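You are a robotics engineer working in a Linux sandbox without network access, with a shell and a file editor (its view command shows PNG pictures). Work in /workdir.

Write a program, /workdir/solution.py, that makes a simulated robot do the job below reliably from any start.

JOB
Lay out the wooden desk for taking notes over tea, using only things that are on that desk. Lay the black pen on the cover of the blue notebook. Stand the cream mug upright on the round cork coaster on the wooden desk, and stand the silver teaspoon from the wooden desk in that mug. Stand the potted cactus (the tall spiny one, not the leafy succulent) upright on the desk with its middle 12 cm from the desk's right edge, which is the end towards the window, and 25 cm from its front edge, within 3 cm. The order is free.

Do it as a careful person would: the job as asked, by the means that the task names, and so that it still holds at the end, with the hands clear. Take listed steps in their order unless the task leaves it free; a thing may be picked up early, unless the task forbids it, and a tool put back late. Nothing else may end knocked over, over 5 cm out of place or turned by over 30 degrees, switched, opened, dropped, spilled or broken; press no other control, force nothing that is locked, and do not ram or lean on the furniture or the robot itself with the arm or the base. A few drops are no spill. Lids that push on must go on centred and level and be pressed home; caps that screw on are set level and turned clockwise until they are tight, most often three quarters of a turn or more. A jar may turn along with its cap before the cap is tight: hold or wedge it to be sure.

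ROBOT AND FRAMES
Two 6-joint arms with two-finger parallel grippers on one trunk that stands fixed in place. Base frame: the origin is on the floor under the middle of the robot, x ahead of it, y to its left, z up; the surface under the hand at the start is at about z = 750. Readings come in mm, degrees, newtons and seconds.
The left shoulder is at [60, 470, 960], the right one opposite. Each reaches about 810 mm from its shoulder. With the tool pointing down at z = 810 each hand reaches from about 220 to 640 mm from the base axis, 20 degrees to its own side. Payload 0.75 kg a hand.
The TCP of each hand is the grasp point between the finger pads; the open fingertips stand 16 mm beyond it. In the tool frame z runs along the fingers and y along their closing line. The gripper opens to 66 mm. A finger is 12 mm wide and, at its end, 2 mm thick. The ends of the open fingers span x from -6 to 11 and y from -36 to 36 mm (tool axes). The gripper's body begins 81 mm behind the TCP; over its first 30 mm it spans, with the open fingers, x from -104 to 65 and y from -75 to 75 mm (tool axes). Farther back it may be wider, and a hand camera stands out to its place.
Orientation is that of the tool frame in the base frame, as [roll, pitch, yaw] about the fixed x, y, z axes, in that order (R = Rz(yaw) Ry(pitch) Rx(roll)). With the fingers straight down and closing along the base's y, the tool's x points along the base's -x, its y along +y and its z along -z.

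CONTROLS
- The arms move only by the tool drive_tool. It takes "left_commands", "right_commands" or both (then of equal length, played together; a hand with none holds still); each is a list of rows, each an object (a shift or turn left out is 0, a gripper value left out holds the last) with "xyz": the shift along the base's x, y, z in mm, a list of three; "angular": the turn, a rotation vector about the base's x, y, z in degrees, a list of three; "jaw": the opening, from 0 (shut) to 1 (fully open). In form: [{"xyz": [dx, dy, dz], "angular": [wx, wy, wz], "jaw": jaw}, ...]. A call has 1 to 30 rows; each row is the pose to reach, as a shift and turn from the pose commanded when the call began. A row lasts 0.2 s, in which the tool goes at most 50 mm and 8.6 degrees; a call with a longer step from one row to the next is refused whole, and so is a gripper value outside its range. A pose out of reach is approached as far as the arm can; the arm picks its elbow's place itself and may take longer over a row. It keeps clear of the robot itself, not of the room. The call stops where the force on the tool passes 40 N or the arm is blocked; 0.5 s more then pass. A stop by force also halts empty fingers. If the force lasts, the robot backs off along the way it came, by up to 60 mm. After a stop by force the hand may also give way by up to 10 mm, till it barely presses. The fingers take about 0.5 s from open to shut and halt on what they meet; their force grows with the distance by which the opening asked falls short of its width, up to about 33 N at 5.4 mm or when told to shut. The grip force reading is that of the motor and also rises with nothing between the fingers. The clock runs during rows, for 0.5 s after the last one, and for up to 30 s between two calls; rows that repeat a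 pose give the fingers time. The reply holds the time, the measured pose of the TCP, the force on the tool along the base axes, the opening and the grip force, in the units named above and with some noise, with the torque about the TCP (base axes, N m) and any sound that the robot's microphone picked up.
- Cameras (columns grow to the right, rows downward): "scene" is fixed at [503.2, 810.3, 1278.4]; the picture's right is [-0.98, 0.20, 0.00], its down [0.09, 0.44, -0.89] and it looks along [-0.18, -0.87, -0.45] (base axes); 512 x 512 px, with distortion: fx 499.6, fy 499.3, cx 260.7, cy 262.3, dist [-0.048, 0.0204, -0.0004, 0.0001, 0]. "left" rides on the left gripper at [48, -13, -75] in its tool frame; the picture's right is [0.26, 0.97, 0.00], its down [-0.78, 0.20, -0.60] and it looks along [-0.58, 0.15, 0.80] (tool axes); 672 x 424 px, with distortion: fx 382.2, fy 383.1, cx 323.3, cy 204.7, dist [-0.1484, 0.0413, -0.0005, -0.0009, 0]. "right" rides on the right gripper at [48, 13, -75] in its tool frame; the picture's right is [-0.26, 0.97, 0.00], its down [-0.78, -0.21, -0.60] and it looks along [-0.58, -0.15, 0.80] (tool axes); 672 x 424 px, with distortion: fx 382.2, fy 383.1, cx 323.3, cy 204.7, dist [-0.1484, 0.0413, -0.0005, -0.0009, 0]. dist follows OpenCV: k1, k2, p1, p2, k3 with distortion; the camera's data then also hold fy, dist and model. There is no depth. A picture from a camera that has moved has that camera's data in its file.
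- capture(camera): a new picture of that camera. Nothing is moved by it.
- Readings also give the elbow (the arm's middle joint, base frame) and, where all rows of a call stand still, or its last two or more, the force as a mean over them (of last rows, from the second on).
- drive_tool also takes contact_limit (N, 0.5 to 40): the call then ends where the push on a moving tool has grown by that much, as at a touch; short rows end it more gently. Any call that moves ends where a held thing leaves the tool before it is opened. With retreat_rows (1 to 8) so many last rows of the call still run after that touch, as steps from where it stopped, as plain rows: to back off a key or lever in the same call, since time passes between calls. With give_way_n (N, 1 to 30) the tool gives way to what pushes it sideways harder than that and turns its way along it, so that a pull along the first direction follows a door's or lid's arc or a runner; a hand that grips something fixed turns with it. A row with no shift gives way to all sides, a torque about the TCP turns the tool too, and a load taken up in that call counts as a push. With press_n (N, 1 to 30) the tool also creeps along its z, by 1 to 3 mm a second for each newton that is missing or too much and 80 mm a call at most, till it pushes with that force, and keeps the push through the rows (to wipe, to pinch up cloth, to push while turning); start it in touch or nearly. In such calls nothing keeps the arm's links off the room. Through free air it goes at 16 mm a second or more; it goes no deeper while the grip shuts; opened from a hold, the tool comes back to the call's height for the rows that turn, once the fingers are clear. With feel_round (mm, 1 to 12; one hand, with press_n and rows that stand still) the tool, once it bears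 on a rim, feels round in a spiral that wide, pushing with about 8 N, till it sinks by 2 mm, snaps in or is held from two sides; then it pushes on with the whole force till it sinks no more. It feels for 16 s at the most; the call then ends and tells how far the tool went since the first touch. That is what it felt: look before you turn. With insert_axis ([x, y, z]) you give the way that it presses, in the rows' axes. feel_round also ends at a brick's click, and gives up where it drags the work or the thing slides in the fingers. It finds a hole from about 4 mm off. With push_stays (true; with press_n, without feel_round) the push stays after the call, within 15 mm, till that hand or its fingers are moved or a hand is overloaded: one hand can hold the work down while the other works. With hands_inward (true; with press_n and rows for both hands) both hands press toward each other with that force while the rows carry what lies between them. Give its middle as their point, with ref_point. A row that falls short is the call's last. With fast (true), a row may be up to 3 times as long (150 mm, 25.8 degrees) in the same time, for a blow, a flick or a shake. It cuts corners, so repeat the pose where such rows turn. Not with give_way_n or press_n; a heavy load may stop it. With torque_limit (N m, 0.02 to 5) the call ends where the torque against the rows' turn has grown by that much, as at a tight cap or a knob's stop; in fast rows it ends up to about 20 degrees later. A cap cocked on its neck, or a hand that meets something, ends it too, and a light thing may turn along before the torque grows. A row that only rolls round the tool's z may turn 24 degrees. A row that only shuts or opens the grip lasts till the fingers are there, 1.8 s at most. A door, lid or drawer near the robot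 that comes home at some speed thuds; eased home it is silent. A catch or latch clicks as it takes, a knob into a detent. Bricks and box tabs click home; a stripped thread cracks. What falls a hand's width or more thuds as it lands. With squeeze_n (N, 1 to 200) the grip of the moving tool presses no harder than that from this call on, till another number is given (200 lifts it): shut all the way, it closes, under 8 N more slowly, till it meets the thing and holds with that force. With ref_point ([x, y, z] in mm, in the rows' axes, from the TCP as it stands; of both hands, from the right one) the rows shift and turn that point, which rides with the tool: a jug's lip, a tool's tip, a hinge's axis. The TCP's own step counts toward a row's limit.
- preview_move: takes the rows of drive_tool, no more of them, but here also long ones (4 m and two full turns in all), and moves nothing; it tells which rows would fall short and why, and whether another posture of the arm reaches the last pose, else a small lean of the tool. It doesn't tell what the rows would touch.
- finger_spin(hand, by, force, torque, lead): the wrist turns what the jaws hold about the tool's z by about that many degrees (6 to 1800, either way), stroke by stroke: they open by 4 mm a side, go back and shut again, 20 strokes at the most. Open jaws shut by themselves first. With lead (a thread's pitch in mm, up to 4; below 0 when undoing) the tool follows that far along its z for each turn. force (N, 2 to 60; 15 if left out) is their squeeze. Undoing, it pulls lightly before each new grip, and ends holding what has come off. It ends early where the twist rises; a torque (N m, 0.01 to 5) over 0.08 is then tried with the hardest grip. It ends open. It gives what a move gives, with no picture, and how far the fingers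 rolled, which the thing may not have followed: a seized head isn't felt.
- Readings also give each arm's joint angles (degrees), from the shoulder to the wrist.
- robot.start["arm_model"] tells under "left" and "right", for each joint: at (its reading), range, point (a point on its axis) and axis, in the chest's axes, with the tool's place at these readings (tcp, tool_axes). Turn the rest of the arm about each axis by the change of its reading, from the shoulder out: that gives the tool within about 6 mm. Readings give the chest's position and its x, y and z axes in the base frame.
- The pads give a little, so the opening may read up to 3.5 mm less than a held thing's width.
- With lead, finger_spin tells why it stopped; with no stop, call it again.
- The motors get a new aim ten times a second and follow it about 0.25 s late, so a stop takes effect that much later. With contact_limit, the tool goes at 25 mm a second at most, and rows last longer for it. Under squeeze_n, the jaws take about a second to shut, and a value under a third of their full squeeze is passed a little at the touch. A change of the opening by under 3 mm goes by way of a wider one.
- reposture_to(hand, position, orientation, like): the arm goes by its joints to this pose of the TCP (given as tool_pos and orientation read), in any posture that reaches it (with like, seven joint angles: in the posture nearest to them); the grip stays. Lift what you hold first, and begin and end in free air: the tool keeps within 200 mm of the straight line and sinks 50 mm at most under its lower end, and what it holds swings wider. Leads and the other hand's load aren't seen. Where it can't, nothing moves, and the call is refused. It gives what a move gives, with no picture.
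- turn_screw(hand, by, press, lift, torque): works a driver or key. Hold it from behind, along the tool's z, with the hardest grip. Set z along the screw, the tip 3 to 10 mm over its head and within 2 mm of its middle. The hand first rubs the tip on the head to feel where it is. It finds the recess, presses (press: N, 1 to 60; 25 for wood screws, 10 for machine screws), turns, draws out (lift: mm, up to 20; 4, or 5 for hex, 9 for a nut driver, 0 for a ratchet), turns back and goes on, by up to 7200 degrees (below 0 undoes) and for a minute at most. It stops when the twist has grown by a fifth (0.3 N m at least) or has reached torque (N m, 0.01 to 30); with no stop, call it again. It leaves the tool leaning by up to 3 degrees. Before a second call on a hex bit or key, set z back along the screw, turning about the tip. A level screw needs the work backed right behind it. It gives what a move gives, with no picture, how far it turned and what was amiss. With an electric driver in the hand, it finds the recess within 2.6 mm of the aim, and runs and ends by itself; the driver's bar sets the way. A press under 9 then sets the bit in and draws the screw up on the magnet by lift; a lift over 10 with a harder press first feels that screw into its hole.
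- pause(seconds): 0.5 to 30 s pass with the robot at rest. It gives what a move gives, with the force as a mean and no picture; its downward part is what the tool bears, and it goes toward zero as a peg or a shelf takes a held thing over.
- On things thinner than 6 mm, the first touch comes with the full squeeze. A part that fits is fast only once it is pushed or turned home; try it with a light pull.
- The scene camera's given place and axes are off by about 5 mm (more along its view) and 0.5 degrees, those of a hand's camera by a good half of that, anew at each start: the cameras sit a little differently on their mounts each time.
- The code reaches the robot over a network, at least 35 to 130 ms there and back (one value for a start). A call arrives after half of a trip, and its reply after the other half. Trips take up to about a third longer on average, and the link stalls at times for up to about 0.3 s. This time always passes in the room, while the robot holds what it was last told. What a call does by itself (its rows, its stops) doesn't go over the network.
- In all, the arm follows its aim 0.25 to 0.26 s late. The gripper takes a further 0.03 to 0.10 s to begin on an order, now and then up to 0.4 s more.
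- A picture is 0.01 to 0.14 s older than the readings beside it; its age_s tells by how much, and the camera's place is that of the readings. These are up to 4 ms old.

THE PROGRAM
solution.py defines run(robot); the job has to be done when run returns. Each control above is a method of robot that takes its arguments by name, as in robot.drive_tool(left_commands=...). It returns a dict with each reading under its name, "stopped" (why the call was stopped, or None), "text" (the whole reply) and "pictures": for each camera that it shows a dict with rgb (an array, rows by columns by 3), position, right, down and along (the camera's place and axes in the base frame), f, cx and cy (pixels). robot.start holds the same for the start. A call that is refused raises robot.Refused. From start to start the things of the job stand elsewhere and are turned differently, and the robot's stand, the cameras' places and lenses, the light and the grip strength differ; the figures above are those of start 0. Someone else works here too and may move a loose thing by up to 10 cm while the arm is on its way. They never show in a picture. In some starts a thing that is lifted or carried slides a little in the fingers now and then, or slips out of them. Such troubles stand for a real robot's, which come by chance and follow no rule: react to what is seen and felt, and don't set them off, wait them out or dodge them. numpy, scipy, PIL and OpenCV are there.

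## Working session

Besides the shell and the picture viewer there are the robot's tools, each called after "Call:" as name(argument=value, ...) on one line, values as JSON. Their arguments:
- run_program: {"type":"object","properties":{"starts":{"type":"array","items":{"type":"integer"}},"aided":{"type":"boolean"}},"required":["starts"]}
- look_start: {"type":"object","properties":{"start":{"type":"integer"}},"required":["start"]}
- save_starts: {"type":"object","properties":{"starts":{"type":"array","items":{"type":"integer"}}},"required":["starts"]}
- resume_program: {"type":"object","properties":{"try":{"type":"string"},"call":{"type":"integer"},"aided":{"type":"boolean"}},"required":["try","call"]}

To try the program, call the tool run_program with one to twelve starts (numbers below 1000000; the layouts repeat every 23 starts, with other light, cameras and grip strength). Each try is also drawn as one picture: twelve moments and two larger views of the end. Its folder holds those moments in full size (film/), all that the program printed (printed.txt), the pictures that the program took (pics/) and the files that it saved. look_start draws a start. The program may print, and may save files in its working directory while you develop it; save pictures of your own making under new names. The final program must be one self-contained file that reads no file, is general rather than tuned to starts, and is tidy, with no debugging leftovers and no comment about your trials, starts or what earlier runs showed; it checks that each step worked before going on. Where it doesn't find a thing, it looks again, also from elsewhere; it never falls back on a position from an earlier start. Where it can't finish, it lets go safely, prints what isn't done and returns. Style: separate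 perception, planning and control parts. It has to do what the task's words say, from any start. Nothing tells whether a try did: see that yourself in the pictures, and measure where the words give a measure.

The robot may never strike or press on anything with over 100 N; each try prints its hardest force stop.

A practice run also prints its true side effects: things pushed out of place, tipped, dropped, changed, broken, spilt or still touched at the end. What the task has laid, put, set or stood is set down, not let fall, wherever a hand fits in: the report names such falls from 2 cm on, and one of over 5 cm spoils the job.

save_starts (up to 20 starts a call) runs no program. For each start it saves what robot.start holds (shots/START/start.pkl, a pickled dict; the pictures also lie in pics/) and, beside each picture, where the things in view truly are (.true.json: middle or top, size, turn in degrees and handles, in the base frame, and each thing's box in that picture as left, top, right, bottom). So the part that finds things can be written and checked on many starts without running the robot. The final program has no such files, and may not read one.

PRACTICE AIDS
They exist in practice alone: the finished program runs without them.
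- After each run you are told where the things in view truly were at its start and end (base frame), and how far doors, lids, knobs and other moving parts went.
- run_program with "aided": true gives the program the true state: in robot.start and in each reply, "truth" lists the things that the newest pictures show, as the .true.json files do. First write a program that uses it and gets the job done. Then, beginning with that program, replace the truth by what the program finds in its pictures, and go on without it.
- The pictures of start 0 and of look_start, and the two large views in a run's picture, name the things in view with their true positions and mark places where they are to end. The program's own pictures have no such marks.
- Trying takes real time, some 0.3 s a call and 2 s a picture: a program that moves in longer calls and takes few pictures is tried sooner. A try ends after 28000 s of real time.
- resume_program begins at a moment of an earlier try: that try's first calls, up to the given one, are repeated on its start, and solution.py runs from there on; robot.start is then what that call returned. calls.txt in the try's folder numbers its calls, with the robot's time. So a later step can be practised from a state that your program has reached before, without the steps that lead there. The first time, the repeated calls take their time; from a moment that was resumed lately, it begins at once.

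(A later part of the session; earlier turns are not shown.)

```bash
cd /workdir; cat shots/1/pics/000_scene.true.json; echo; python3 -c "
import json,pickle
for s in range(0,27):
    t=json.load(open(f'shots/{s}/pics/000_scene.true.json'))['things']
    d=pickle.load(open(f'shots/{s}/start.pkl','rb'))
    o=[]
    for k in t:
        if k['name']=='coaster' and 'top' in k: continue
        c=k.get('centre',k.get('top'))
        o.append('%s %d,%d/%s %s'%(k['name'][:6],c[0],c[1],k.get('yaw'),'' if k['name'][:4]!='desk' else int(c[2])))
    print(s,' | '.join(sorted(o)))
sz={}
for s in range(40):
    t=json.load(open(f'shots/{s}/pics/000_scene.true.json'))['things']
    for k in t: sz.setdefault(k['name'],set()).add(tuple(k['size']))
print(sz)
for s in range(27):
    d=pickle.load(open(f'shots/{s}/start.pkl','rb'))
    print(s,d['left_tool_pos'],d['left_orientation'],d['right_tool_pos'],d['right_orientation'],d['chest position'],d['pictures']['left']['f'],d['pictures']['scene']['position'],d['pictures']['scene']['f'])
"
```

```text
{"time_s": 0.0, "things": [{"name": "potted cactus", "centre": [723.0, -232.0, 811.0], "size": [59.0, 59.0, 123.0], "yaw": -112.0, "tilt": 0, "foot_top_z": [750.0, 873.0], "box": [415, 327, 447, 392]}, {"name": "desk window end", "top": [270.0, -80.0, 750.0], "size": [360.0, 240.0], "yaw": -90.0}, {"name": "pen", "centre": [271.0, 84.0, 755.0], "size": [142.0, 12.0, 10.0], "yaw": -59.0, "tilt": 0, "foot_top_z": [750.0, 760.0], "box": [279, 306, 288, 320]}, {"name": "notebook", "centre": [352.0, 311.0, 756.0], "size": [155.0, 210.0, 13.0], "yaw": -30.0, "tilt": 0, "foot_top_z": [750.0, 763.0], "box": [295, 291, 372, 310]}, {"name": "mug", "centre": [438.0, 104.0, 797.0], "size": [116.0, 78.0, 95.0], "yaw": 98.0, "tilt": 0, "foot_top_z": [750.0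, 845.0], "handles": [[430.0, 157.0, 805.0]], "box": [325, 286, 355, 326]}, {"name": "coaster", "top": [390.0, -20.0, 756.0], "size": [80.0, 80.0], "yaw": -90.0}, {"name": "teaspoon", "centre": [225.0, -155.0, 757.0], "size": [140.0, 29.0, 14.0], "yaw": -105.0, "tilt": 0, "foot_top_z": [750.0, 764.0], "handles": [[230.0, -136.0, 757.0]], "box": [208, 329, 248, 342]}, {"name": "coaster", "centre": [390.0, -20.0, 753.0], "size": [100.0, 100.0, 6.0], "yaw": -90.0, "tilt": 0, "foot_top_z": [750.0, 756.0], "box": [289, 323, 327, 337]}, {"name": "night mode button", "centre": [625.0, -39.0, 888.0], "handles": [[624.0, -38.0, 888.0]], "moves": "slides", "axis": [0.87, -0.49, 0.0], "now": -0.0, "shut_open": [0.0, 1.0]}, {"name": "monitor power button", "centre": [625.0, -39.0, 865.0], "handles": [[624.0, -38.0, 865.0]], "moves": "slides", "axis": [0.87, -0.49, 0.0], "now": -0.0, "shut_open": [0.0, 1.0]}]}
0 coaste 480,-23/160.0  | desk w 370,-130/-90.0 750 | mug 554,120/-6.0  | notebo 352,212/26.0  | pen 334,-8/-121.0  | potted 656,-153/117.0  | teaspo 305,-199/152.0 
1 coaste 390,-20/-90.0  | desk w 270,-80/-90.0 750 | monito 625,-39/None  | mug 438,104/98.0  | night  625,-39/None  | notebo 352,311/-30.0  | pen 271,84/-59.0  | potted 723,-232/-112.0  | teaspo 225,-155/-105.0 
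2 coaste 440,-120/-90.0  | desk w 320,-180/-90.0 750 | mouse  618,298/-102.0  | mug 563,-71/38.0  | notebo 437,169/178.0  | pen 310,-7/-26.0  | potted 706,-323/41.0  | teaspo 255,-126/-130.0 
3 coaste 490,-70/-90.0  | desk w 370,-130/-90.0 750 | mug 624,73/-113.0  | notebo 367,252/-38.0  | pen 302,-33/-37.0  | potted 677,-183/-178.0  | teaspo 401,-266/-85.0 
4 coaste 320,-62/-179.0  | desk w 320,-130/-90.0 750 | monito 675,-89/None  | mug 565,-20/-147.0  | night  675,-89/None  | notebo 416,270/-22.0  | pen 304,8/179.0  | potted 572,-268/-82.0  | teaspo 312,-279/99.0 
5 coaste 393,-153/-174.0  | desk w 320,-180/-90.0 750 | monito 675,-139/None  | mug 600,45/-77.0  | night  675,-139/None  | notebo 422,166/93.0  | pen 238,-31/-154.0  | potted 557,-303/94.0  | teaspo 267,-157/75.0 
6 coaste 440,30/-90.0  | desk w 320,-30/-90.0 750 | mug 598,105/-155.0  | notebo 390,282/-97.0  | pen 280,9/-76.0  | potted 626,-146/-85.0  | teaspo 227,-36/-88.0 
7 coaste 390,-120/-90.0  | desk w 270,-180/-90.0 750 | monito 625,-139/None  | mug 562,-121/39.0  | night  625,-139/None  | notebo 316,207/-93.0  | pen 234,-23/133.0  | potted 500,-242/-136.0  | teaspo 218,-235/48.0 
8 coaste 490,-20/-90.0  | desk w 370,-80/-90.0 750 | mug 639,167/177.0  | notebo 342,255/113.0  | pen 346,107/-3.0  | potted 711,-217/-56.0  | teaspo 361,-20/-57.0 
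9 coaste 458,-236/-44.0  | desk w 276,-247/-135.0 750 | monito 556,-469/None  | mug 640,-259/-77.0  | night  556,-469/None  | notebo 525,-37/-134.0  | pen 351,-88/-175.0  | potted 544,-506/72.0  | teaspo 290,-226/76.0 
10 coaste 440,-170/-90.0  | desk w 320,-230/-90.0 750 | mug 514,-14/-18.0  | notebo 315,91/172.0  | pen 301,-154/-41.0  | potted 715,-299/-162.0  | teaspo 292,-347/-123.0 
11 coaste 465,5/-98.0  | desk w 370,-80/-90.0 750 | mug 642,88/149.0  | night  725,-39/None  | notebo 436,324/-1.0  | pen 441,92/-175.0  | potted 614,-136/25.0  | teaspo 309,-139/-105.0 
12 coaste 490,-120/-90.0  | desk w 370,-180/-90.0 750 | monito 725,-139/None  | mug 614,-137/104.0  | night  725,-139/None  | notebo 361,204/-56.0  | pen 244,-51/-93.0  | potted 753,-290/10.0  | teaspo 337,-225/-84.0 
13 coaste 472,-5/-178.0  | desk w 370,-80/-90.0 750 | mug 617,-72/91.0  | notebo 367,289/-31.0  | pen 462,91/-161.0  | potted 692,-217/109.0  | teaspo 302,32/179.0 
14 coaste 328,-111/-78.0  | desk w 320,-180/-90.0 750 | monito 675,-139/None  | mouse  618,298/-102.0  | mug 603,-70/-41.0  | night  675,-139/None  | notebo 340,149/-146.0  | pen 408,-9/177.0  | potted 710,-340/-81.0  | teaspo 281,-310/-175.0 
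15 coaste 490,-70/-90.0  | desk w 370,-130/-90.0 750 | mug 616,38/-67.0  | notebo 331,240/156.0  | pen 328,-49/-13.0  | potted 755,-292/-59.0  | teaspo 286,-105/-3.0 
16 coaste 440,-120/-90.0  | desk w 320,-180/-90.0 750 | monito 675,-139/None  | mouse  618,298/-102.0  | mug 579,-22/73.0  | night  675,-139/None  | notebo 294,212/-12.0  | pen 320,-121/132.0  | potted 541,-275/76.0  | teaspo 305,-264/-143.0 
17 coaste 397,-113/177.0  | desk w 370,-180/-90.0 750 | mug 558,27/-44.0  | notebo 397,215/87.0  | pen 260,-57/-87.0  | potted 611,-307/-60.0  | teaspo 287,-299/-74.0 
18 coaste 379,-4/-4.0  | desk w 370,-80/-90.0 750 | mug 668,138/-162.0  | notebo 427,276/-3.0  | pen 274,93/10.0  | potted 580,-164/79.0  | teaspo 350,-157/-137.0 
19 coaste 376,29/93.0  | desk w 270,-80/-90.0 750 | monito 763,169/None  | mouse  568,398/-102.0  | mug 511,81/113.0  | notebo 356,329/-86.0  | pen 247,28/-99.0  | potted 642,-142/-9.0  | teaspo 229,-131/27.0 
20 coaste 440,-120/-90.0  | desk w 320,-180/-90.0 750 | monito 675,-139/None  | mug 590,-112/68.0  | night  675,-139/None  | notebo 338,207/168.0  | pen 264,-60/-163.0  | potted 597,-306/-44.0  | teaspo 246,-179/-23.0 
21 coaste 464,-80/27.0  | desk w 370,-180/-90.0 750 | mug 625,60/-55.0  | notebo 438,225/-2.0  | pen 303,-44/104.0  | potted 700,-312/6.0  | teaspo 323,-219/-150.0 
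22 coaste 466,-31/109.0  | desk w 370,-180/-90.0 750 | mug 602,69/-1.0  | notebo 349,212/-34.0  | pen 326,-107/-124.0  | potted 642,-244/-100.0  | teaspo 307,-268/85.0 
23 coaste 480,-23/160.0  | desk w 370,-130/-90.0 750 | mug 554,120/-6.0  | notebo 352,212/26.0  | pen 334,-8/-121.0  | potted 656,-153/117.0  | teaspo 305,-199/152.0 
24 coaste 390,-20/-90.0  | desk w 270,-80/-90.0 750 | mug 438,104/98.0  | notebo 352,311/-30.0  | pen 271,84/-59.0  | potted 723,-232/-112.0  | teaspo 225,-155/-104.0  | teaspo 680,-850/-82.0 
25 coaste 440,-120/-90.0  | desk w 320,-180/-90.0 750 | mouse  618,298/-102.0  | mug 563,-71/38.0  | notebo 437,169/178.0  | pen 310,-7/-26.0  | potted 706,-323/41.0  | teaspo 255,-126/-130.0 
26 coaste 490,-70/-90.0  | desk w 370,-130/-90.0 750 | monito 725,-89/None  | mug 624,73/-113.0  | night  725,-89/None  | notebo 367,252/-38.0  | pen 302,-33/-37.0  | potted 677,-183/-178.0  | teaspo 401,-266/-85.0 Traceback (most recent call last):
  File "<string>", line 15, in <module>
    for k in t: sz.setdefault(k['name'],set()).add(tuple(k['size']))
                                                         ~^^^^^^^^
KeyError: 'size'
```

```bash
cd /workdir; python3 -c "
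import pickle,numpy as np,cv2
for g in range(3):
    ims=[]
    for s in range(g*4+1,g*4+5):
        d=pickle.load(open(f'shots/{s}/start.pkl','rb'))
        im=np.hstack([np.array(d['pictures'][c]['rgb'])[:,:,::-1] for c in ('right','left')]).copy()
        cv2.putText(im,str(s),(5,20),0,0.7,(0,255,255),2)
        ims.append(im)
    cv2.imwrite(f'view/hands{g}.png',np.vstack(ims))
"
```

```text
(no output)
```

View /workdir/view/hands0.png

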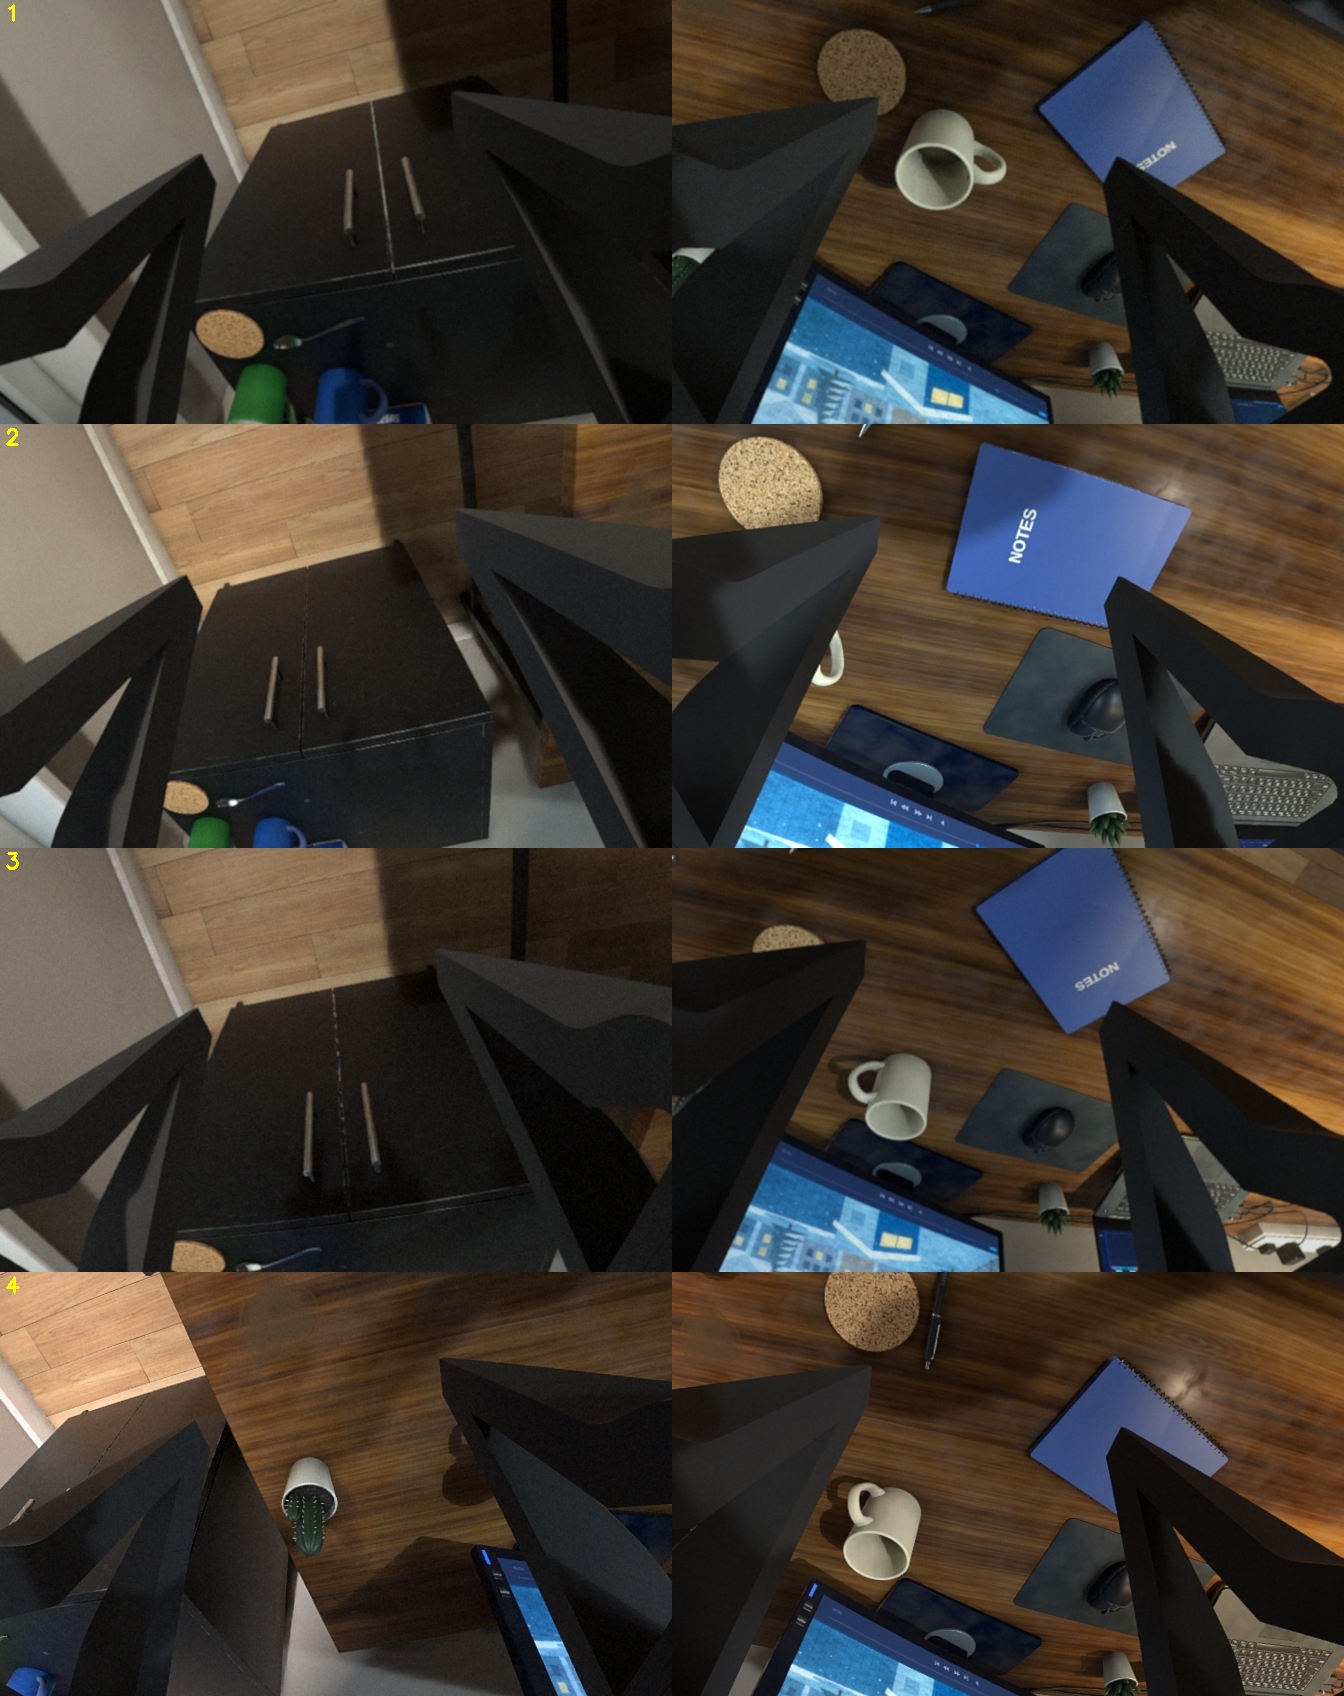

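```bash
cd /workdir; python3 -c "
import json,pickle
sz={}
for s in range(40):
  for c in ('scene','left','right'):
    t=json.load(open(f'shots/{s}/pics/000_{c}.true.json'))['things']
    for k in t: sz.setdefault(k['name'],set()).add(tuple(k.get('size',())))
print(sz)
for s in range(27):
    d=pickle.load(open(f'shots/{s}/start.pkl','rb'))
    print(s,d['left_tool_pos'],d['left_orientation'],d['right_tool_pos'],d['right_orientation'],d['chest position'],d['pictures']['left']['f'],d['pictures']['scene']['position'],d['pictures']['scene']['f'])
for s in (4,19,9):
  for c in ('left',):
    t=json.load(open(f'shots/{s}/pics/000_{c}.true.json'))['things']
    for k in t: print(s,k)
"
```

```text
{'potted cactus': {(59.0, 59.0, 123.0)}, 'desk window end': {(360.0, 240.0)}, 'pen': {(142.0, 12.0, 10.0)}, 'notebook': {(155.0, 210.0, 13.0)}, 'mug': {(116.0, 78.0, 95.0)}, 'coaster': {(80.0, 80.0), (100.0, 100.0, 6.0)}, 'teaspoon': {(140.0, 29.0, 14.0)}, 'night mode button': {()}, 'monitor power button': {()}, 'mouse battery cover': {(61.0, 60.0, 31.0)}, 'monitor screen': {()}, 'menu mouse button': {()}, 'computer mouse': {(67.0, 110.0, 22.0)}}
0 [275.7, 89.7, 1063.3] [179.3, -0.2, -180.0] [314.9, -162.6, 1082.6] [-179.5, -0.3, -179.9] [0.1, -0.0, 960.0] 382.2 [ 503.2  810.3 1278.4] 499.6
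1 [275.9, 90.5, 1097.5] [179.3, -0.3, 179.9] [326.9, -719.3, 1087.3] [178.6, -1.5, 179.9] [-0.2, -0.0, 960.0] 382.2 [  809.1 -1141.6  1156.5] 470.7
2 [347.5, 68.8, 1029.8] [179.4, -0.4, -180.0] [211.3, -692.4, 1137.4] [178.7, -0.9, -180.0] [-0.0, -0.0, 959.9] 382.2 [  470.1 -1153.2  1319.4] 477.2
3 [270.8, 104.6, 1094.9] [179.4, -0.3, 179.9] [303.6, -739.7, 1019.6] [178.4, -1.5, 180.0] [0.1, 0.1, 960.0] 382.2 [ 797.8 1155.7 1241.4] 645.3
4 [284.0, 61.5, 1084.9] [179.3, -0.3, 179.9] [361.4, -209.9, 1031.3] [-179.5, -0.5, -179.9] [-0.0, 0.0, 960.1] 382.2 [ 803.   746.9 1153.7] 482.9
5 [282.7, 65.8, 1057.8] [179.4, -0.3, 180.0] [369.7, -194.8, 1031.5] [-179.7, -0.5, -179.9] [0.1, 0.3, 959.9] 382.2 [ 524.3  690.8 1282.4] 514.9
6 [305.2, 180.2, 1098.9] [179.6, -0.3, 179.9] [341.4, -699.1, 1019.7] [178.8, -1.5, 179.9] [-0.1, -0.0, 959.9] 382.2 [ 144.8 1147.5 1311.4] 654.5
7 [290.5, 8.2, 1069.3] [179.2, -0.4, 179.9] [392.1, -320.3, 1094.3] [-179.7, -0.5, 180.0] [-0.2, -0.0, 960.0] 382.2 [ 858.8 -667.5 1272.2] 608.4
8 [317.9, 157.1, 1081.5] [179.5, -0.4, 180.0] [341.4, -698.8, 1019.3] [178.7, -1.6, 179.9] [0.0, -0.1, 959.9] 382.2 [ 276.5 1161.  1395.6] 654.5
9 [396.0, 469.4, 1037.2] [-180.0, -0.4, -179.9] [354.2, -421.8, 1133.7] [-179.8, -0.4, 180.0] [-0.1, 0.0, 960.1] 382.2 [ 129.1 -988.2 1368.9] 508.8
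10 [290.1, 5.8, 1054.8] [179.3, -0.4, 180.0] [276.1, -222.4, 1147.9] [-179.5, -0.5, -179.9] [0.1, -0.0, 959.9] 382.2 [ 155.9 -904.4 1237.5] 436.0
11 [333.6, 119.3, 1030.5] [179.4, -0.4, 179.9] [333.8, -708.4, 1017.1] [178.5, -1.7, 180.0] [0.2, -0.2, 960.0] 382.2 [ 360.4  866.4 1275.6] 495.8
12 [352.7, 34.7, 1029.3] [179.3, -0.4, 179.8] [333.2, -253.2, 1107.7] [-179.6, -0.3, -179.9] [0.0, -0.0, 960.0] 382.2 [ 919.2 -707.6 1326.3] 586.1
13 [317.5, 156.6, 1074.4] [179.6, -0.5, 179.9] [317.5, -726.3, 1020.8] [178.6, -1.4, 179.9] [0.1, 0.1, 960.1] 382.2 [  641.8 -1114.3  1400. ] 549.0
14 [348.3, 64.5, 1029.8] [179.3, -0.5, 179.9] [345.9, -278.6, 1120.9] [-179.7, -0.3, -179.9] [0.0, -0.0, 959.9] 382.2 [ 137.5 -845.1 1321.8] 414.7
15 [278.2, 83.4, 1095.9] [179.4, -0.3, 179.9] [301.8, -743.2, 1064.2] [178.4, -1.5, -180.0] [0.0, 0.1, 959.9] 382.2 [ 154.5  828.5 1178. ] 506.9
16 [353.0, 34.5, 1028.8] [179.2, -0.5, -180.0] [280.4, -216.3, 1123.1] [-179.6, -0.3, -179.9] [-0.1, -0.2, 959.9] 382.2 [ 859.9 -652.9 1254.9] 544.9
17 [286.8, 43.8, 1072.3] [179.4, -0.3, -180.0] [325.3, -264.0, 1116.2] [-179.6, -0.3, 180.0] [0.2, 0.1, 959.9] 382.2 [ 652.2  758.2 1157.4] 473.3
18 [321.4, 149.5, 1031.1] [179.4, -0.3, 179.9] [336.2, -706.0, 1019.8] [178.7, -1.5, -180.0] [-0.1, -0.1, 960.0] 382.2 [ 313.1  842.9 1180.5] 503.6
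19 [327.2, 136.9, 1031.2] [179.4, -0.3, -180.0] [335.3, -710.1, 1075.5] [178.6, -1.6, -180.0] [-0.1, 0.1, 959.9] 382.2 [  774.2 -1081.5  1288.6] 527.8
20 [288.4, 33.9, 1084.8] [179.2, -0.5, 180.0] [375.5, -249.0, 1059.5] [-179.7, -0.5, -180.0] [0.1, 0.0, 959.9] 382.2 [ 414.6 -857.7 1221.6] 533.0
21 [346.1, 76.1, 1029.7] [179.3, -0.4, -180.0] [229.1, -678.8, 1112.8] [178.7, -1.0, -180.0] [-0.0, 0.0, 959.9] 382.2 [ 728.7  743.5 1327.6] 464.1
22 [276.8, 87.2, 1075.3] [179.3, -0.3, 179.9] [288.6, -752.0, 1021.8] [178.4, -1.3, 179.9] [0.1, 0.0, 959.9] 382.2 [ 470.3  818.  1193.5] 481.2
23 [336.5, 111.2, 1030.0] [179.4, -0.4, 179.9] [318.8, -726.3, 1043.3] [178.6, -1.5, -180.0] [-0.0, 0.1, 959.8] 382.2 [ 658.8 1130.9 1293.8] 654.5
24 [262.8, 123.4, 1071.9] [179.4, -0.3, 179.9] [325.4, -717.6, 1018.6] [178.6, -1.5, 179.9] [0.1, -0.1, 960.1] 382.2 [  120.8 -1146.3  1233.3] 590.6
25 [352.5, 36.3, 1028.8] [179.3, -0.5, -180.0] [211.3, -692.3, 1128.6] [178.7, -0.8, -180.0] [-0.3, 0.1, 960.0] 382.2 [  858.3 -1077.9  1274.4] 447.3
26 [336.1, 113.2, 1030.5] [179.4, -0.5, 179.9] [365.6, -203.3, 1031.8] [-179.5, -0.4, -179.9] [-0.0, -0.1, 960.1] 382.2 [ 569.2  880.7 1152.2] 491.5
4 {'name': 'potted cactus', 'centre': [572.0, -268.0, 811.0], 'size': [59.0, 59.0, 123.0], 'yaw': -82.0, 'tilt': 0, 'foot_top_z': [750.0, 873.0]}
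4 {'name': 'desk window end', 'top': [320.0, -130.0, 750.0], 'size': [360.0, 240.0], 'yaw': -90.0}
4 {'name': 'pen', 'centre': [304.0, 8.0, 755.0], 'size': [142.0, 12.0, 10.0], 'yaw': 179.0, 'tilt': 0, 'foot_top_z': [750.0, 760.0], 'box': [252, -37, 282, 97]}
4 {'name': 'notebook', 'centre': [416.0, 270.0, 756.0], 'size': [155.0, 210.0, 13.0], 'yaw': -22.0, 'tilt': 0, 'foot_top_z': [750.0, 763.0], 'box': [358, 82, 556, 242]}
4 {'name': 'mug', 'centre': [565.0, -20.0, 797.0], 'size': [116.0, 78.0, 95.0], 'yaw': -147.0, 'tilt': 0, 'foot_top_z': [750.0, 845.0], 'handles': [[520.0, -49.0, 805.0]], 'box': [170, 210, 250, 309]}
4 {'name': 'coaster', 'top': [320.0, -62.0, 756.0], 'size': [80.0, 80.0], 'yaw': -179.0}
4 {'name': 'teaspoon', 'centre': [312.0, -279.0, 757.0], 'size': [140.0, 29.0, 14.0], 'yaw': 99.0, 'tilt': 0, 'foot_top_z': [750.0, 764.0], 'handles': [[315.0, -298.0, 757.0]], 'box': [-32, -24, 60, 4]}
4 {'name': 'coaster', 'centre': [320.0, -62.0, 753.0], 'size': [100.0, 100.0, 6.0], 'yaw': -179.0, 'tilt': 0, 'foot_top_z': [750.0, 756.0], 'box': [149, -23, 249, 81]}
4 {'name': 'night mode button', 'centre': [675.0, -89.0, 888.0], 'handles': [[674.0, -88.0, 888.0]], 'moves': 'slides', 'axis': [0.87, -0.49, 0.0], 'now': -0.0, 'shut_open': [0.0, 1.0], 'box': [123, 343, 136, 356]}
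4 {'name': 'monitor power button', 'centre': [675.0, -89.0, 865.0], 'handles': [[674.0, -88.0, 865.0]], 'moves': 'slides', 'axis': [0.87, -0.49, 0.0], 'now': -0.0, 'shut_open': [0.0, 1.0], 'box': [130, 328, 142, 340]}
19 {'name': 'potted cactus', 'centre': [642.0, -142.0, 811.0], 'size': [59.0, 59.0, 123.0], 'yaw': -9.0, 'tilt': 0, 'foot_top_z': [750.0, 873.0], 'box': [-28, 267, 9, 286]}
19 {'name': 'desk window end', 'top': [270.0, -80.0, 750.0], 'size': [360.0, 240.0], 'yaw': -90.0}
19 {'name': 'pen', 'centre': [247.0, 28.0, 755.0], 'size': [142.0, 12.0, 10.0], 'yaw': -99.0, 'tilt': 0, 'foot_top_z': [750.0, 760.0]}
19 {'name': 'notebook', 'centre': [356.0, 329.0, 756.0], 'size': [155.0, 210.0, 13.0], 'yaw': -86.0, 'tilt': 0, 'foot_top_z': [750.0, 763.0], 'box': [394, -36, 634, 199]}
19 {'name': 'mug', 'centre': [511.0, 81.0, 797.0], 'size': [116.0, 78.0, 95.0], 'yaw': 113.0, 'tilt': 0, 'foot_top_z': [750.0, 845.0], 'handles': [[490.0, 131.0, 805.0]], 'box': [150, 136, 277, 255]}
19 {'name': 'coaster', 'top': [376.0, 29.0, 756.0], 'size': [80.0, 80.0], 'yaw': 93.0}
19 {'name': 'teaspoon', 'centre': [229.0, -131.0, 757.0], 'size': [140.0, 29.0, 14.0], 'yaw': 27.0, 'tilt': 0, 'foot_top_z': [750.0, 764.0], 'handles': [[212.0, -140.0, 757.0]]}
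19 {'name': 'coaster', 'centre': [376.0, 29.0, 753.0], 'size': [100.0, 100.0, 6.0], 'yaw': 93.0, 'tilt': 0, 'foot_top_z': [750.0, 756.0], 'box': [134, -36, 252, 84]}
19 {'name': 'mouse battery cover', 'centre': [568.0, 398.0, 778.0], 'size': [61.0, 60.0, 31.0], 'yaw': -102.0, 'tilt': 0, 'foot_top_z': [762.0, 794.0], 'box': [436, 268, 455, 298]}
19 {'name': 'monitor screen', 'centre': [763.0, 169.0, 970.0], 'handles': [[752.0, 175.0, 1122.0]], 'moves': 'turns', 'axis': [0.49, 0.87, 0.0], 'pivot': [786.0, 156.0, 955.0], 'now': -0.1, 'shut_open': [0.0, 20.0], 'box': [46, 273, 391, 445]}
9 {'name': 'potted cactus', 'centre': [544.0, -506.0, 811.0], 'size': [59.0, 59.0, 123.0], 'yaw': 72.0, 'tilt': 0, 'foot_top_z': [750.0, 873.0]}
9 {'name': 'desk window end', 'top': [276.0, -247.0, 750.0], 'size': [360.0, 240.0], 'yaw': -135.0}
9 {'name': 'pen', 'centre': [351.0, -88.0, 755.0], 'size': [142.0, 12.0, 10.0], 'yaw': -175.0, 'tilt': 0, 'foot_top_z': [750.0, 760.0]}
9 {'name': 'notebook', 'centre': [525.0, -37.0, 756.0], 'size': [155.0, 210.0, 13.0], 'yaw': -134.0, 'tilt': 0, 'foot_top_z': [750.0, 763.0]}
9 {'name': 'mug', 'centre': [640.0, -259.0, 797.0], 'size': [116.0, 78.0, 95.0], 'yaw': -77.0, 'tilt': 0, 'foot_top_z': [750.0, 845.0], 'handles': [[653.0, -311.0, 805.0]]}
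9 {'name': 'coaster', 'top': [458.0, -236.0, 756.0], 'size': [80.0, 80.0], 'yaw': -44.0}
9 {'name': 'teaspoon', 'centre': [290.0, -226.0, 757.0], 'size': [140.0, 29.0, 14.0], 'yaw': 76.0, 'tilt': 0, 'foot_top_z': [750.0, 764.0], 'handles': [[285.0, -245.0, 757.0]]}
9 {'name': 'night mode button', 'centre': [556.0, -469.0, 888.0], 'handles': [[555.0, -468.0, 888.0]], 'moves': 'slides', 'axis': [0.27, -0.96, 0.0], 'now': -0.0, 'shut_open': [0.0, 1.0]}
9 {'name': 'monitor power button', 'centre': [556.0, -469.0, 865.0], 'handles': [[556.0, -468.0, 865.0]], 'moves': 'slides', 'axis': [0.27, -0.96, 0.0], 'now': -0.0, 'shut_open': [0.0, 1.0]}
9 {'name': 'coaster', 'centre': [458.0, -236.0, 753.0], 'size': [100.0, 100.0, 6.0], 'yaw': -44.0, 'tilt': 0, 'foot_top_z': [750.0, 756.0]}
```

Call:
look_start(start=9)

```text
time: 0.0
left_tool_pos: [396.0, 469.4, 1037.2]
left_orientation: [-180.0, -0.4, -179.9]
left_force: [-0.1, 0.0, -1.0]
left_moment: [-0.02, 0.01, 0.01]
left_finger_gap: 66.1
left_gripper_force: 0.1
left_joint angles: [0.1, -4.0, 0.0, 99.1, 0.0, 85.4, 0.1]
left_elbow: [99.1, 469.9, 1263.0]
right_tool_pos: [354.2, -421.8, 1133.7]
right_orientation: [-179.8, -0.4, 180.0]
right_force: [-0.5, 0.0, 0.5]
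right_moment: [-0.04, 0.01, 0.01]
right_finger_gap: 66.1
right_gripper_force: 0.1
right_joint angles: [9.4, -9.8, 0.0, 86.8, -0.1, 103.5, 9.3]
right_elbow: [67.0, -469.0, 1266.0]
chest position: [-0.1, 0.0, 960.1]
chest axes: [[1.0, 0.0, 0.0], [0.0, 1.0, 0.0], [0.0, 0.0, 1.0]]
pictures: runs/003_start9/pics/000_scene.png, runs/003_start9/pics/000_right.png, runs/003_start9/pics/000_left.png
```

View /workdir/runs/003_start9/pics/000_scene.png

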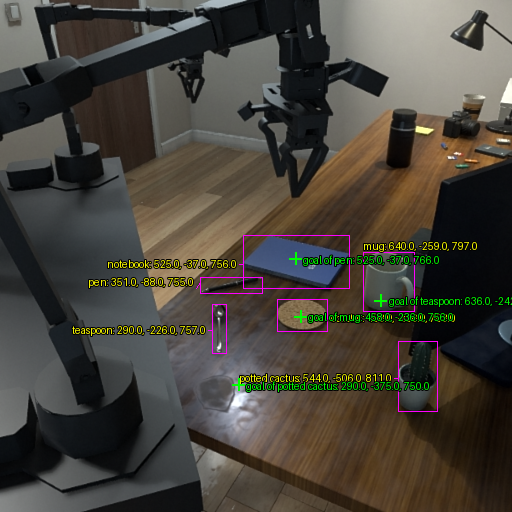

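View /workdir/runs/003_start9/pics/000_right.png

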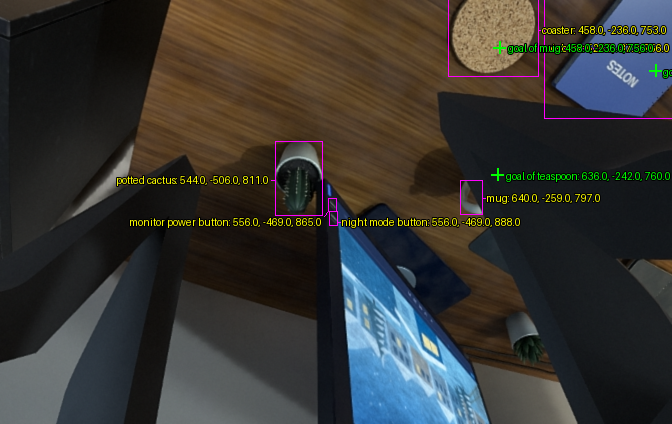

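```bash
cd /workdir; cat > solution.py <<'EOF'
import numpy as np, pickle, time
from scipy.spatial.transform import Rotation as Rot
def pose(r,h): return np.array(r[h+'_tool_pos'],float), Rot.from_euler('xyz',r[h+'_orientation'],degrees=True).as_matrix()
DOWN=np.diag([-1.,1,-1])
def ori(az,tilt,roll=0):
    return Rot.from_euler('z',az,degrees=True).as_matrix()@Rot.from_euler('y',-tilt,degrees=True).as_matrix()@DOWN@Rot.from_euler('z',roll,degrees=True).as_matrix()
def run(robot):
    st={'r':robot.start}; log=[]
    print([m for m in dir(robot) if not m.startswith('_')])
    def go(goals,jaw=None):
        d={};n=1
        for h,(p,R) in goals.items():
            p0,R0=pose(st['r'],h); dp=np.array(p)-p0; w=Rot.from_matrix(R@R0.T).as_rotvec(degrees=True)
            d[h]=(dp,w); n=max(n,int(np.ceil(np.linalg.norm(dp)/40)),int(np.ceil(np.linalg.norm(w)/7)))
        kw={}
        for h,(dp,w) in d.items():
            kw[h+'_commands']=[dict(xyz=(dp*(i+1)/n).tolist(),angular=(w*(i+1)/n).tolist(),**({} if jaw is None else {'jaw':jaw})) for i in range(n)]
        t=time.time(); r=robot.drive_tool(**kw); st['r']=r
        print('drive',n,round(time.time()-t,2),r['time'],r['stopped'],list(r['pictures']))
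        for h,(p,R) in goals.items():
            p0,R0=pose(r,h); print('   ',h,(p0-p).round(1),Rot.from_matrix(R0@R.T).as_rotvec(degrees=True).round(1),r[h+'_force'],r[h+'_joint angles'])
        return r
    def cap(c):
        t=time.time(); r=robot.capture(camera=c); print('cap',c,round(time.time()-t,2),r.get('time'),list(r['pictures']))
        log.append((c,{k:v for k,v in st['r'].items() if k!='pictures'},dict(r)))
        return r
    r=go({'left':((330,200,1080),ori(-40,-30)),'right':((330,-200,1080),ori(40,-30))})
    print(r['text'])
    r=cap('left'); print(r['text'], list(r)); cap('right'); cap('scene')
    go({'left':((330,200,1080),ori(-40,-30)),'right':((330,-200,1080),ori(40,-30))},jaw=0)
    cap('left'); cap('right')
    for L,R in [(((400,200,1150),ori(-40,-37)),((400,-200,1150),ori(40,-37))),
                (((300,200,1000),ori(-40,0)),((300,-250,1000),ori(40,0))),
                (((350,250,1000),ori(-90,-10)),((350,-300,1000),ori(90,-10))),
                (((350,150,950),ori(0,-20)),((350,-200,950),ori(0,-20))),
                (((400,250,900),ori(-60,20)),((400,-300,900),ori(50,20))),
                (((350,100,880),ori(-50,-10)),((350,-180,880),ori(50,-10))),
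                ]:
        go({'left':L,'right':R}); cap('left'); cap('right')
    cap('scene')
    pickle.dump(log,open('log.pkl','wb'))
EOF
```

```text
(no output)
```

Call:
run_program(starts=[0], aided=true)

```text
start 0: the program ran to its end; ended at 17 s after 26 calls; force stops 0; side effects: none; picture: runs/004_start0/film.png
truly, at the start (base frame, mm): potted cactus middle [656.0, -153.0, 811.0], turned 117.0 degrees; desk window end top [370.0, -130.0, 750.0], turned -90.0 degrees; pen middle [334.0, -8.0, 755.0], turned -121.0 degrees; notebook middle [352.0, 212.0, 756.0], turned 26.0 degrees; mug middle [554.0, 120.0, 797.0], turned -6.0 degrees; coaster top [480.0, -23.0, 756.0], turned 160.0 degrees; teaspoon middle [305.0, -199.0, 757.0], turned 152.0 degrees; coaster middle [480.0, -23.0, 753.0], turned 160.0 degrees
truly, at the end (base frame, mm): potted cactus middle [656.0, -153.0, 811.0], turned 117.0 degrees; desk window end top [370.0, -130.0, 750.0], turned -90.0 degrees; pen middle [334.0, -8.0, 755.0], turned -121.0 degrees; notebook middle [352.0, 212.0, 756.0], turned 26.0 degrees; mug middle [554.0, 120.0, 797.0], turned -6.0 degrees; coaster top [480.0, -23.0, 756.0], turned 160.0 degrees; teaspoon middle [305.0, -199.0, 757.0], turned 152.0 degrees; coaster middle [480.0, -23.0, 753.0], turned 160.0 degrees; night mode button middle [725.0, -89.0, 888.0], slid to -0.0 (shut 0.0, open 1.0); monitor power button middle [725.0, -89.0, 865.0], slid to -0.0 (shut 0.0, open 1.0); mouse battery cover middle [668.0, 348.0, 778.0], turned -102.0 degrees; computer mouse middle [691.0, 343.0, 764.0], turned -102.0 degrees; menu mouse button middle [717.0, 322.0, 777.0], slid to -0.0 (shut 0.0, open 1.0); mouse mat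 middle [701.0, 351.0, 751.0], turned -99.0 degrees; scroll wheel middle [722.0, 336.0, 778.0], turned to -0.0 degrees (shut 0.0, open 360.0)
truly, parts that move: menu mouse button slides from 0 (shut) to 1 (open) mm: -0 at the start, -0 to -0 on the way, -0 at the end; scroll wheel turns from 0 (shut) to 360 (open) degrees: -0 at the start, -0 to -0 on the way, -0 at the end; night mode button slides from 0 (shut) to 1 (open) mm: -0 at the start, -0 to -0 on the way, -0 at the end; monitor power button slides from 0 (shut) to 1 (open) mm: -0 at the start, -0 to -0 on the way, -0 at the end; main mouse button slides from 0 (shut) to 1 (open) mm: -0 at the start, -0 to -0 on the way, -0 at the end
houlder); short by 5.0 mm and 6.0 degrees)
left joints allow a turn about the tool's z of: [180.0, -160.0]
right joints allow a turn about the tool's z of: [160.0, -180.0]
chest position: [0.1, -0.0, 960.0]
chest axes: [[1.0, 0.0, 0.0], [0.0, 1.0, 0.0], [0.0, 0.0, 1.0]]
cap left 1.62 None ['left']
taken ['stopped', 'text', 'taken', 'truth', 'pictures']
cap right 0.83 None ['right']
cap scene 0.8 None ['scene']
drive 1 1.29 3.7 None []
    left [ -8.  -10.7   0.2] [-2.1 -2.8  4.8] [-14.1, 12.9, -9.3] [44.8, 23.8, 0.0, 56.8, 5.1, 125.5, 11.5]
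    right [-3.8  3.9  2.2] [ 1.9 -3.2 -4.6] [-7.3, -5.2, -1.3] [44.0, 23.4, 0.0, 57.1, 4.2, 125.6, 10.3]
cap left 2.91 None ['left']
cap right 1.63 None ['right']
drive 3 0.93 4.6 None []
    left [-77.6 -10.4 -69.8] [-6.3 -8.4  4.6] [-12.3, 11.0, -6.7] [44.7, 23.9, 0.0, 56.8, 5.1, 125.5, 11.4]
    right [-73.7   3.9 -67.9] [ 6.2 -8.7 -4.5] [-6.1, -5.2, -1.8] [44.0, 23.4, 0.0, 57.1, 4.2, 125.6, 10.3]
cap left 1.6 None ['left']
cap right 1.3 None ['right']
drive 4 1.79 6.2 None []
    left [ 2.1  1.  -7.9] [1.4 1.2 0.2] [11.9, -12.7, 3.3] [48.0, 3.0, 0.0, 99.4, 0.0, 79.4, 8.2]
    right [-0.7 -1.  -5.4] [-0.8  1.3 -0.1] [10.1, 11.2, 4.1] [42.3, -4.1, 0.0, 107.5, 0.2, 78.2, 2.3]
cap left 1.93 None ['left']
cap right 1.27 None ['right']
drive 8 2.22 8.5 None []
    left [-4.1 -0.2  6.7] [-1.9  0.9 -0.1] [-12.1, 9.5, -6.4] [40.7, 4.9, 0.0, 94.5, -5.6, 86.5, -48.9]
    right [-2.2 -0.8  4. ] [1.9 0.7 0.1] [-12.2, -7.6, -5.4] [34.2, -0.5, 0.0, 101.8, -6.4, 84.0, -55.0]
cap left 2.37 None ['left']
cap right 1.07 None ['right']
drive 13 3.21 11.8 None []
    left [-0.3  3.7  1.1] [ 1.8  0.3 -0.6] [-14.3, 13.8, -1.8] [41.9, 27.0, 0.0, 75.0, 12.0, 94.5, 40.8]
    right [ 0.3 -3.8  1.3] [-1.3  0.6  0.8] [-13.9, -10.8, -2.1] [37.0, 20.8, 0.0, 84.8, 10.9, 91.9, 35.0]
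cap left 1.65 None ['left']
cap right 1.08 None ['right']
drive 11 2.97 14.7 None []
    left [ 1.2 -3.3 -8.5] [ 0.1  2.4 -0.6] [15.1, -7.8, -2.4] [27.5, 9.1, 0.0, 114.6, 17.3, 42.9, -44.1]
    right [ 0.8  3.5 -8.3] [-0.2  2.   0.2] [14.6, 6.7, -1.9] [21.9, 4.4, 0.0, 120.9, 15.3, 40.0, -38.6]
cap left 2.19 None ['left']
cap right 1.02 None ['right']
drive 5 1.65 16.4 None []
    left [-0.5  4.2  6.9] [-0.6 -1.5 -0.2] [-12.6, 15.5, -1.7] [51.8, 32.7, 0.0, 75.9, -0.5, 80.0, 1.8]
    right [-2.2 -4.3  6.6] [ 1.3 -1.4  0. ] [-12.3, -10.9, -1.8] [45.3, 21.4, 0.0, 95.0, -1.1, 71.7, -4.4]
cap left 1.52 None ['left']
cap right 1.02 None ['right']
cap scene 0.99 None ['scene']
```

```bash
cd /workdir; ls runs runs/*
```

```text
runs:
003_start9
004_start0

runs/003_start9:
pics

runs/004_start0:
calls.txt
film
film.png
log.pkl
pics
printed.txt
solution.py
```

```bash
cd /workdir; head -40 runs/004_start0/printed.txt; cat runs/004_start0/calls.txt | cut -c1-200; ls runs/004_start0/pics runs/004_start0/film; python3 -c "
import pickle,numpy as np,cv2
L=pickle.load(open('runs/004_start0/log.pkl','rb'))
ims=[np.array(r['pictures'][c]['rgb'])[:,:,::-1] for c,s,r in L if c!='scene']
ims=[np.hstack([ims[i+1],ims[i]]) for i in range(0,len(ims),2)]
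cv2.imwrite('view/a.png',np.vstack([ims[0],ims[1],ims[3],ims[4]]))
cv2.imwrite('view/b.png',np.vstack(ims[5:]))
"
```

```text
['Refused', 'start']
drive 8 2.49 2.2 None []
    left [ -9.3 -12.5   0.8] [-2.  -3.4  5.3] [-15.9, 15.5, -11.3] [45.1, 23.7, 0.0, 56.9, 5.1, 125.2, 12.4]
    right [-4.3  4.5  2.3] [ 1.7 -3.3 -5.6] [-16.7, -15.7, -11.0] [44.0, 23.4, 0.0, 57.1, 4.5, 125.6, 11.4]
time: 2.2
left_tool_pos: [320.7, 187.5, 1080.8]
left_orientation: [179.5, -26.1, 145.5]
left_force: [-15.9, 15.5, -11.3]
left_moment: [-0.38, -0.23, 0.08]
left_finger_gap: 66.0
left_gripper_force: 0.0
left_joint angles: [45.1, 23.7, 0.0, 56.9, 5.1, 125.2, 12.4]
left_elbow: [183.0, 346.1, 1210.9]
left hand out of reach, approached as far as the arm can: row 8 (row 8: joint 5 at its end (1 is at the shoulder); short by 16.0 mm and 6.0 degrees)
right_tool_pos: [325.7, -195.5, 1082.3]
right_orientation: [-179.3, -26.3, -145.9]
right_force: [-16.7, -15.7, -11.0]
right_moment: [0.33, -0.21, -0.05]
right_finger_gap: 66.0
right_gripper_force: 0.1
right_joint angles: [44.0, 23.4, 0.0, 57.1, 4.5, 125.6, 11.4]
right_elbow: [185.0, -349.0, 1211.9]
right hand out of reach, approached as far as the arm can: row 8 (row 8: joint 5 at its end (1 is at the shoulder); short by 5.0 mm and 6.0 degrees)
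left joints allow a turn about the tool's z of: [180.0, -160.0]
right joints allow a turn about the tool's z of: [160.0, -180.0]
chest position: [0.1, -0.0, 960.0]
chest axes: [[1.0, 0.0, 0.0], [0.0, 1.0, 0.0], [0.0, 0.0, 1.0]]
cap left 1.62 None ['left']
taken ['stopped', 'text', 'taken', 'truth', 'pictures']
cap right 0.83 None ['right']
cap scene 0.8 None ['scene']
drive 1 1.29 3.7 None []
    left [ -8.  -10.7   0.2] [-2.1 -2.8  4.8] [-14.1, 12.9, -9.3] [44.8, 23.8, 0.0, 56.8, 5.1, 125.5, 11.5]
    right [-3.8  3.9  2.2] [ 1.9 -3.2 -4.6] [-7.3, -5.2, -1.3] [44.0, 23.4, 0.0, 57.1, 4.2, 125.6, 10.3]
cap left 2.91 None ['left']
cap right 1.63 None ['right']
drive 3 0.93 4.6 None []
    left [-77.6 -10.4 -69.8] [-6.3 -8.4  4.6] [-12.3, 11.0, -6.7] [44.7, 23.9, 0.0, 56.8, 5.1, 125.5, 11.4]
    right [-73.7   3.9 -67.9] [ 6.2 -8.7 -4.5] [-6.1, -5.2, -1.8] [44.0, 23.4, 0.0, 57.1, 4.2, 125.6, 10.3]
cap left 1.6 None ['left']
1 2.2 s drive_tool
2 2.2 s capture
3 2.3 s capture
4 2.4 s capture
5 3.7 s drive_tool
6 3.7 s capture
7 3.8 s capture
8 4.6 s drive_tool
9 4.6 s capture
10 4.7 s capture
11 6.2 s drive_tool
12 6.2 s capture
13 6.3 s capture
14 8.5 s drive_tool
15 8.5 s capture
16 8.6 s capture
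17 11.8 s drive_tool
18 11.8 s capture
19 11.9 s capture
20 14.7 s drive_tool
21 14.7 s capture
22 14.8 s capture
23 16.4 s drive_tool
24 16.4 s capture
25 16.5 s capture
26 16.6 s capture
runs/004_start0/film:
00_0s.png
01_0s.png
02_2s.png
03_2s.png
04_8s.png
05_8s.png
06_15s.png
07_15s.png
08_17s.png
09_17s.png
10_17s.png
11_17s.png

runs/004_start0/pics:
000_left.json
000_left.png
000_right.json
000_right.png
000_scene.json
000_scene.png
002_left.json
002_left.png
003_right.json
003_right.png
004_scene.json
004_scene.png
006_left.json
006_left.png
007_right.json
007_right.png
009_left.json
009_left.png
010_right.json
010_right.png
012_left.json
012_left.png
013_right.json
013_right.png
016_left.json
016_left.png
017_right.json
017_right.png
019_left.json
019_left.png
020_right.json
020_right.png
023_left.json
023_left.png
024_right.json
024_right.png
026_left.json
026_left.png
027_right.json
027_right.png
028_scene.json
028_scene.png
```

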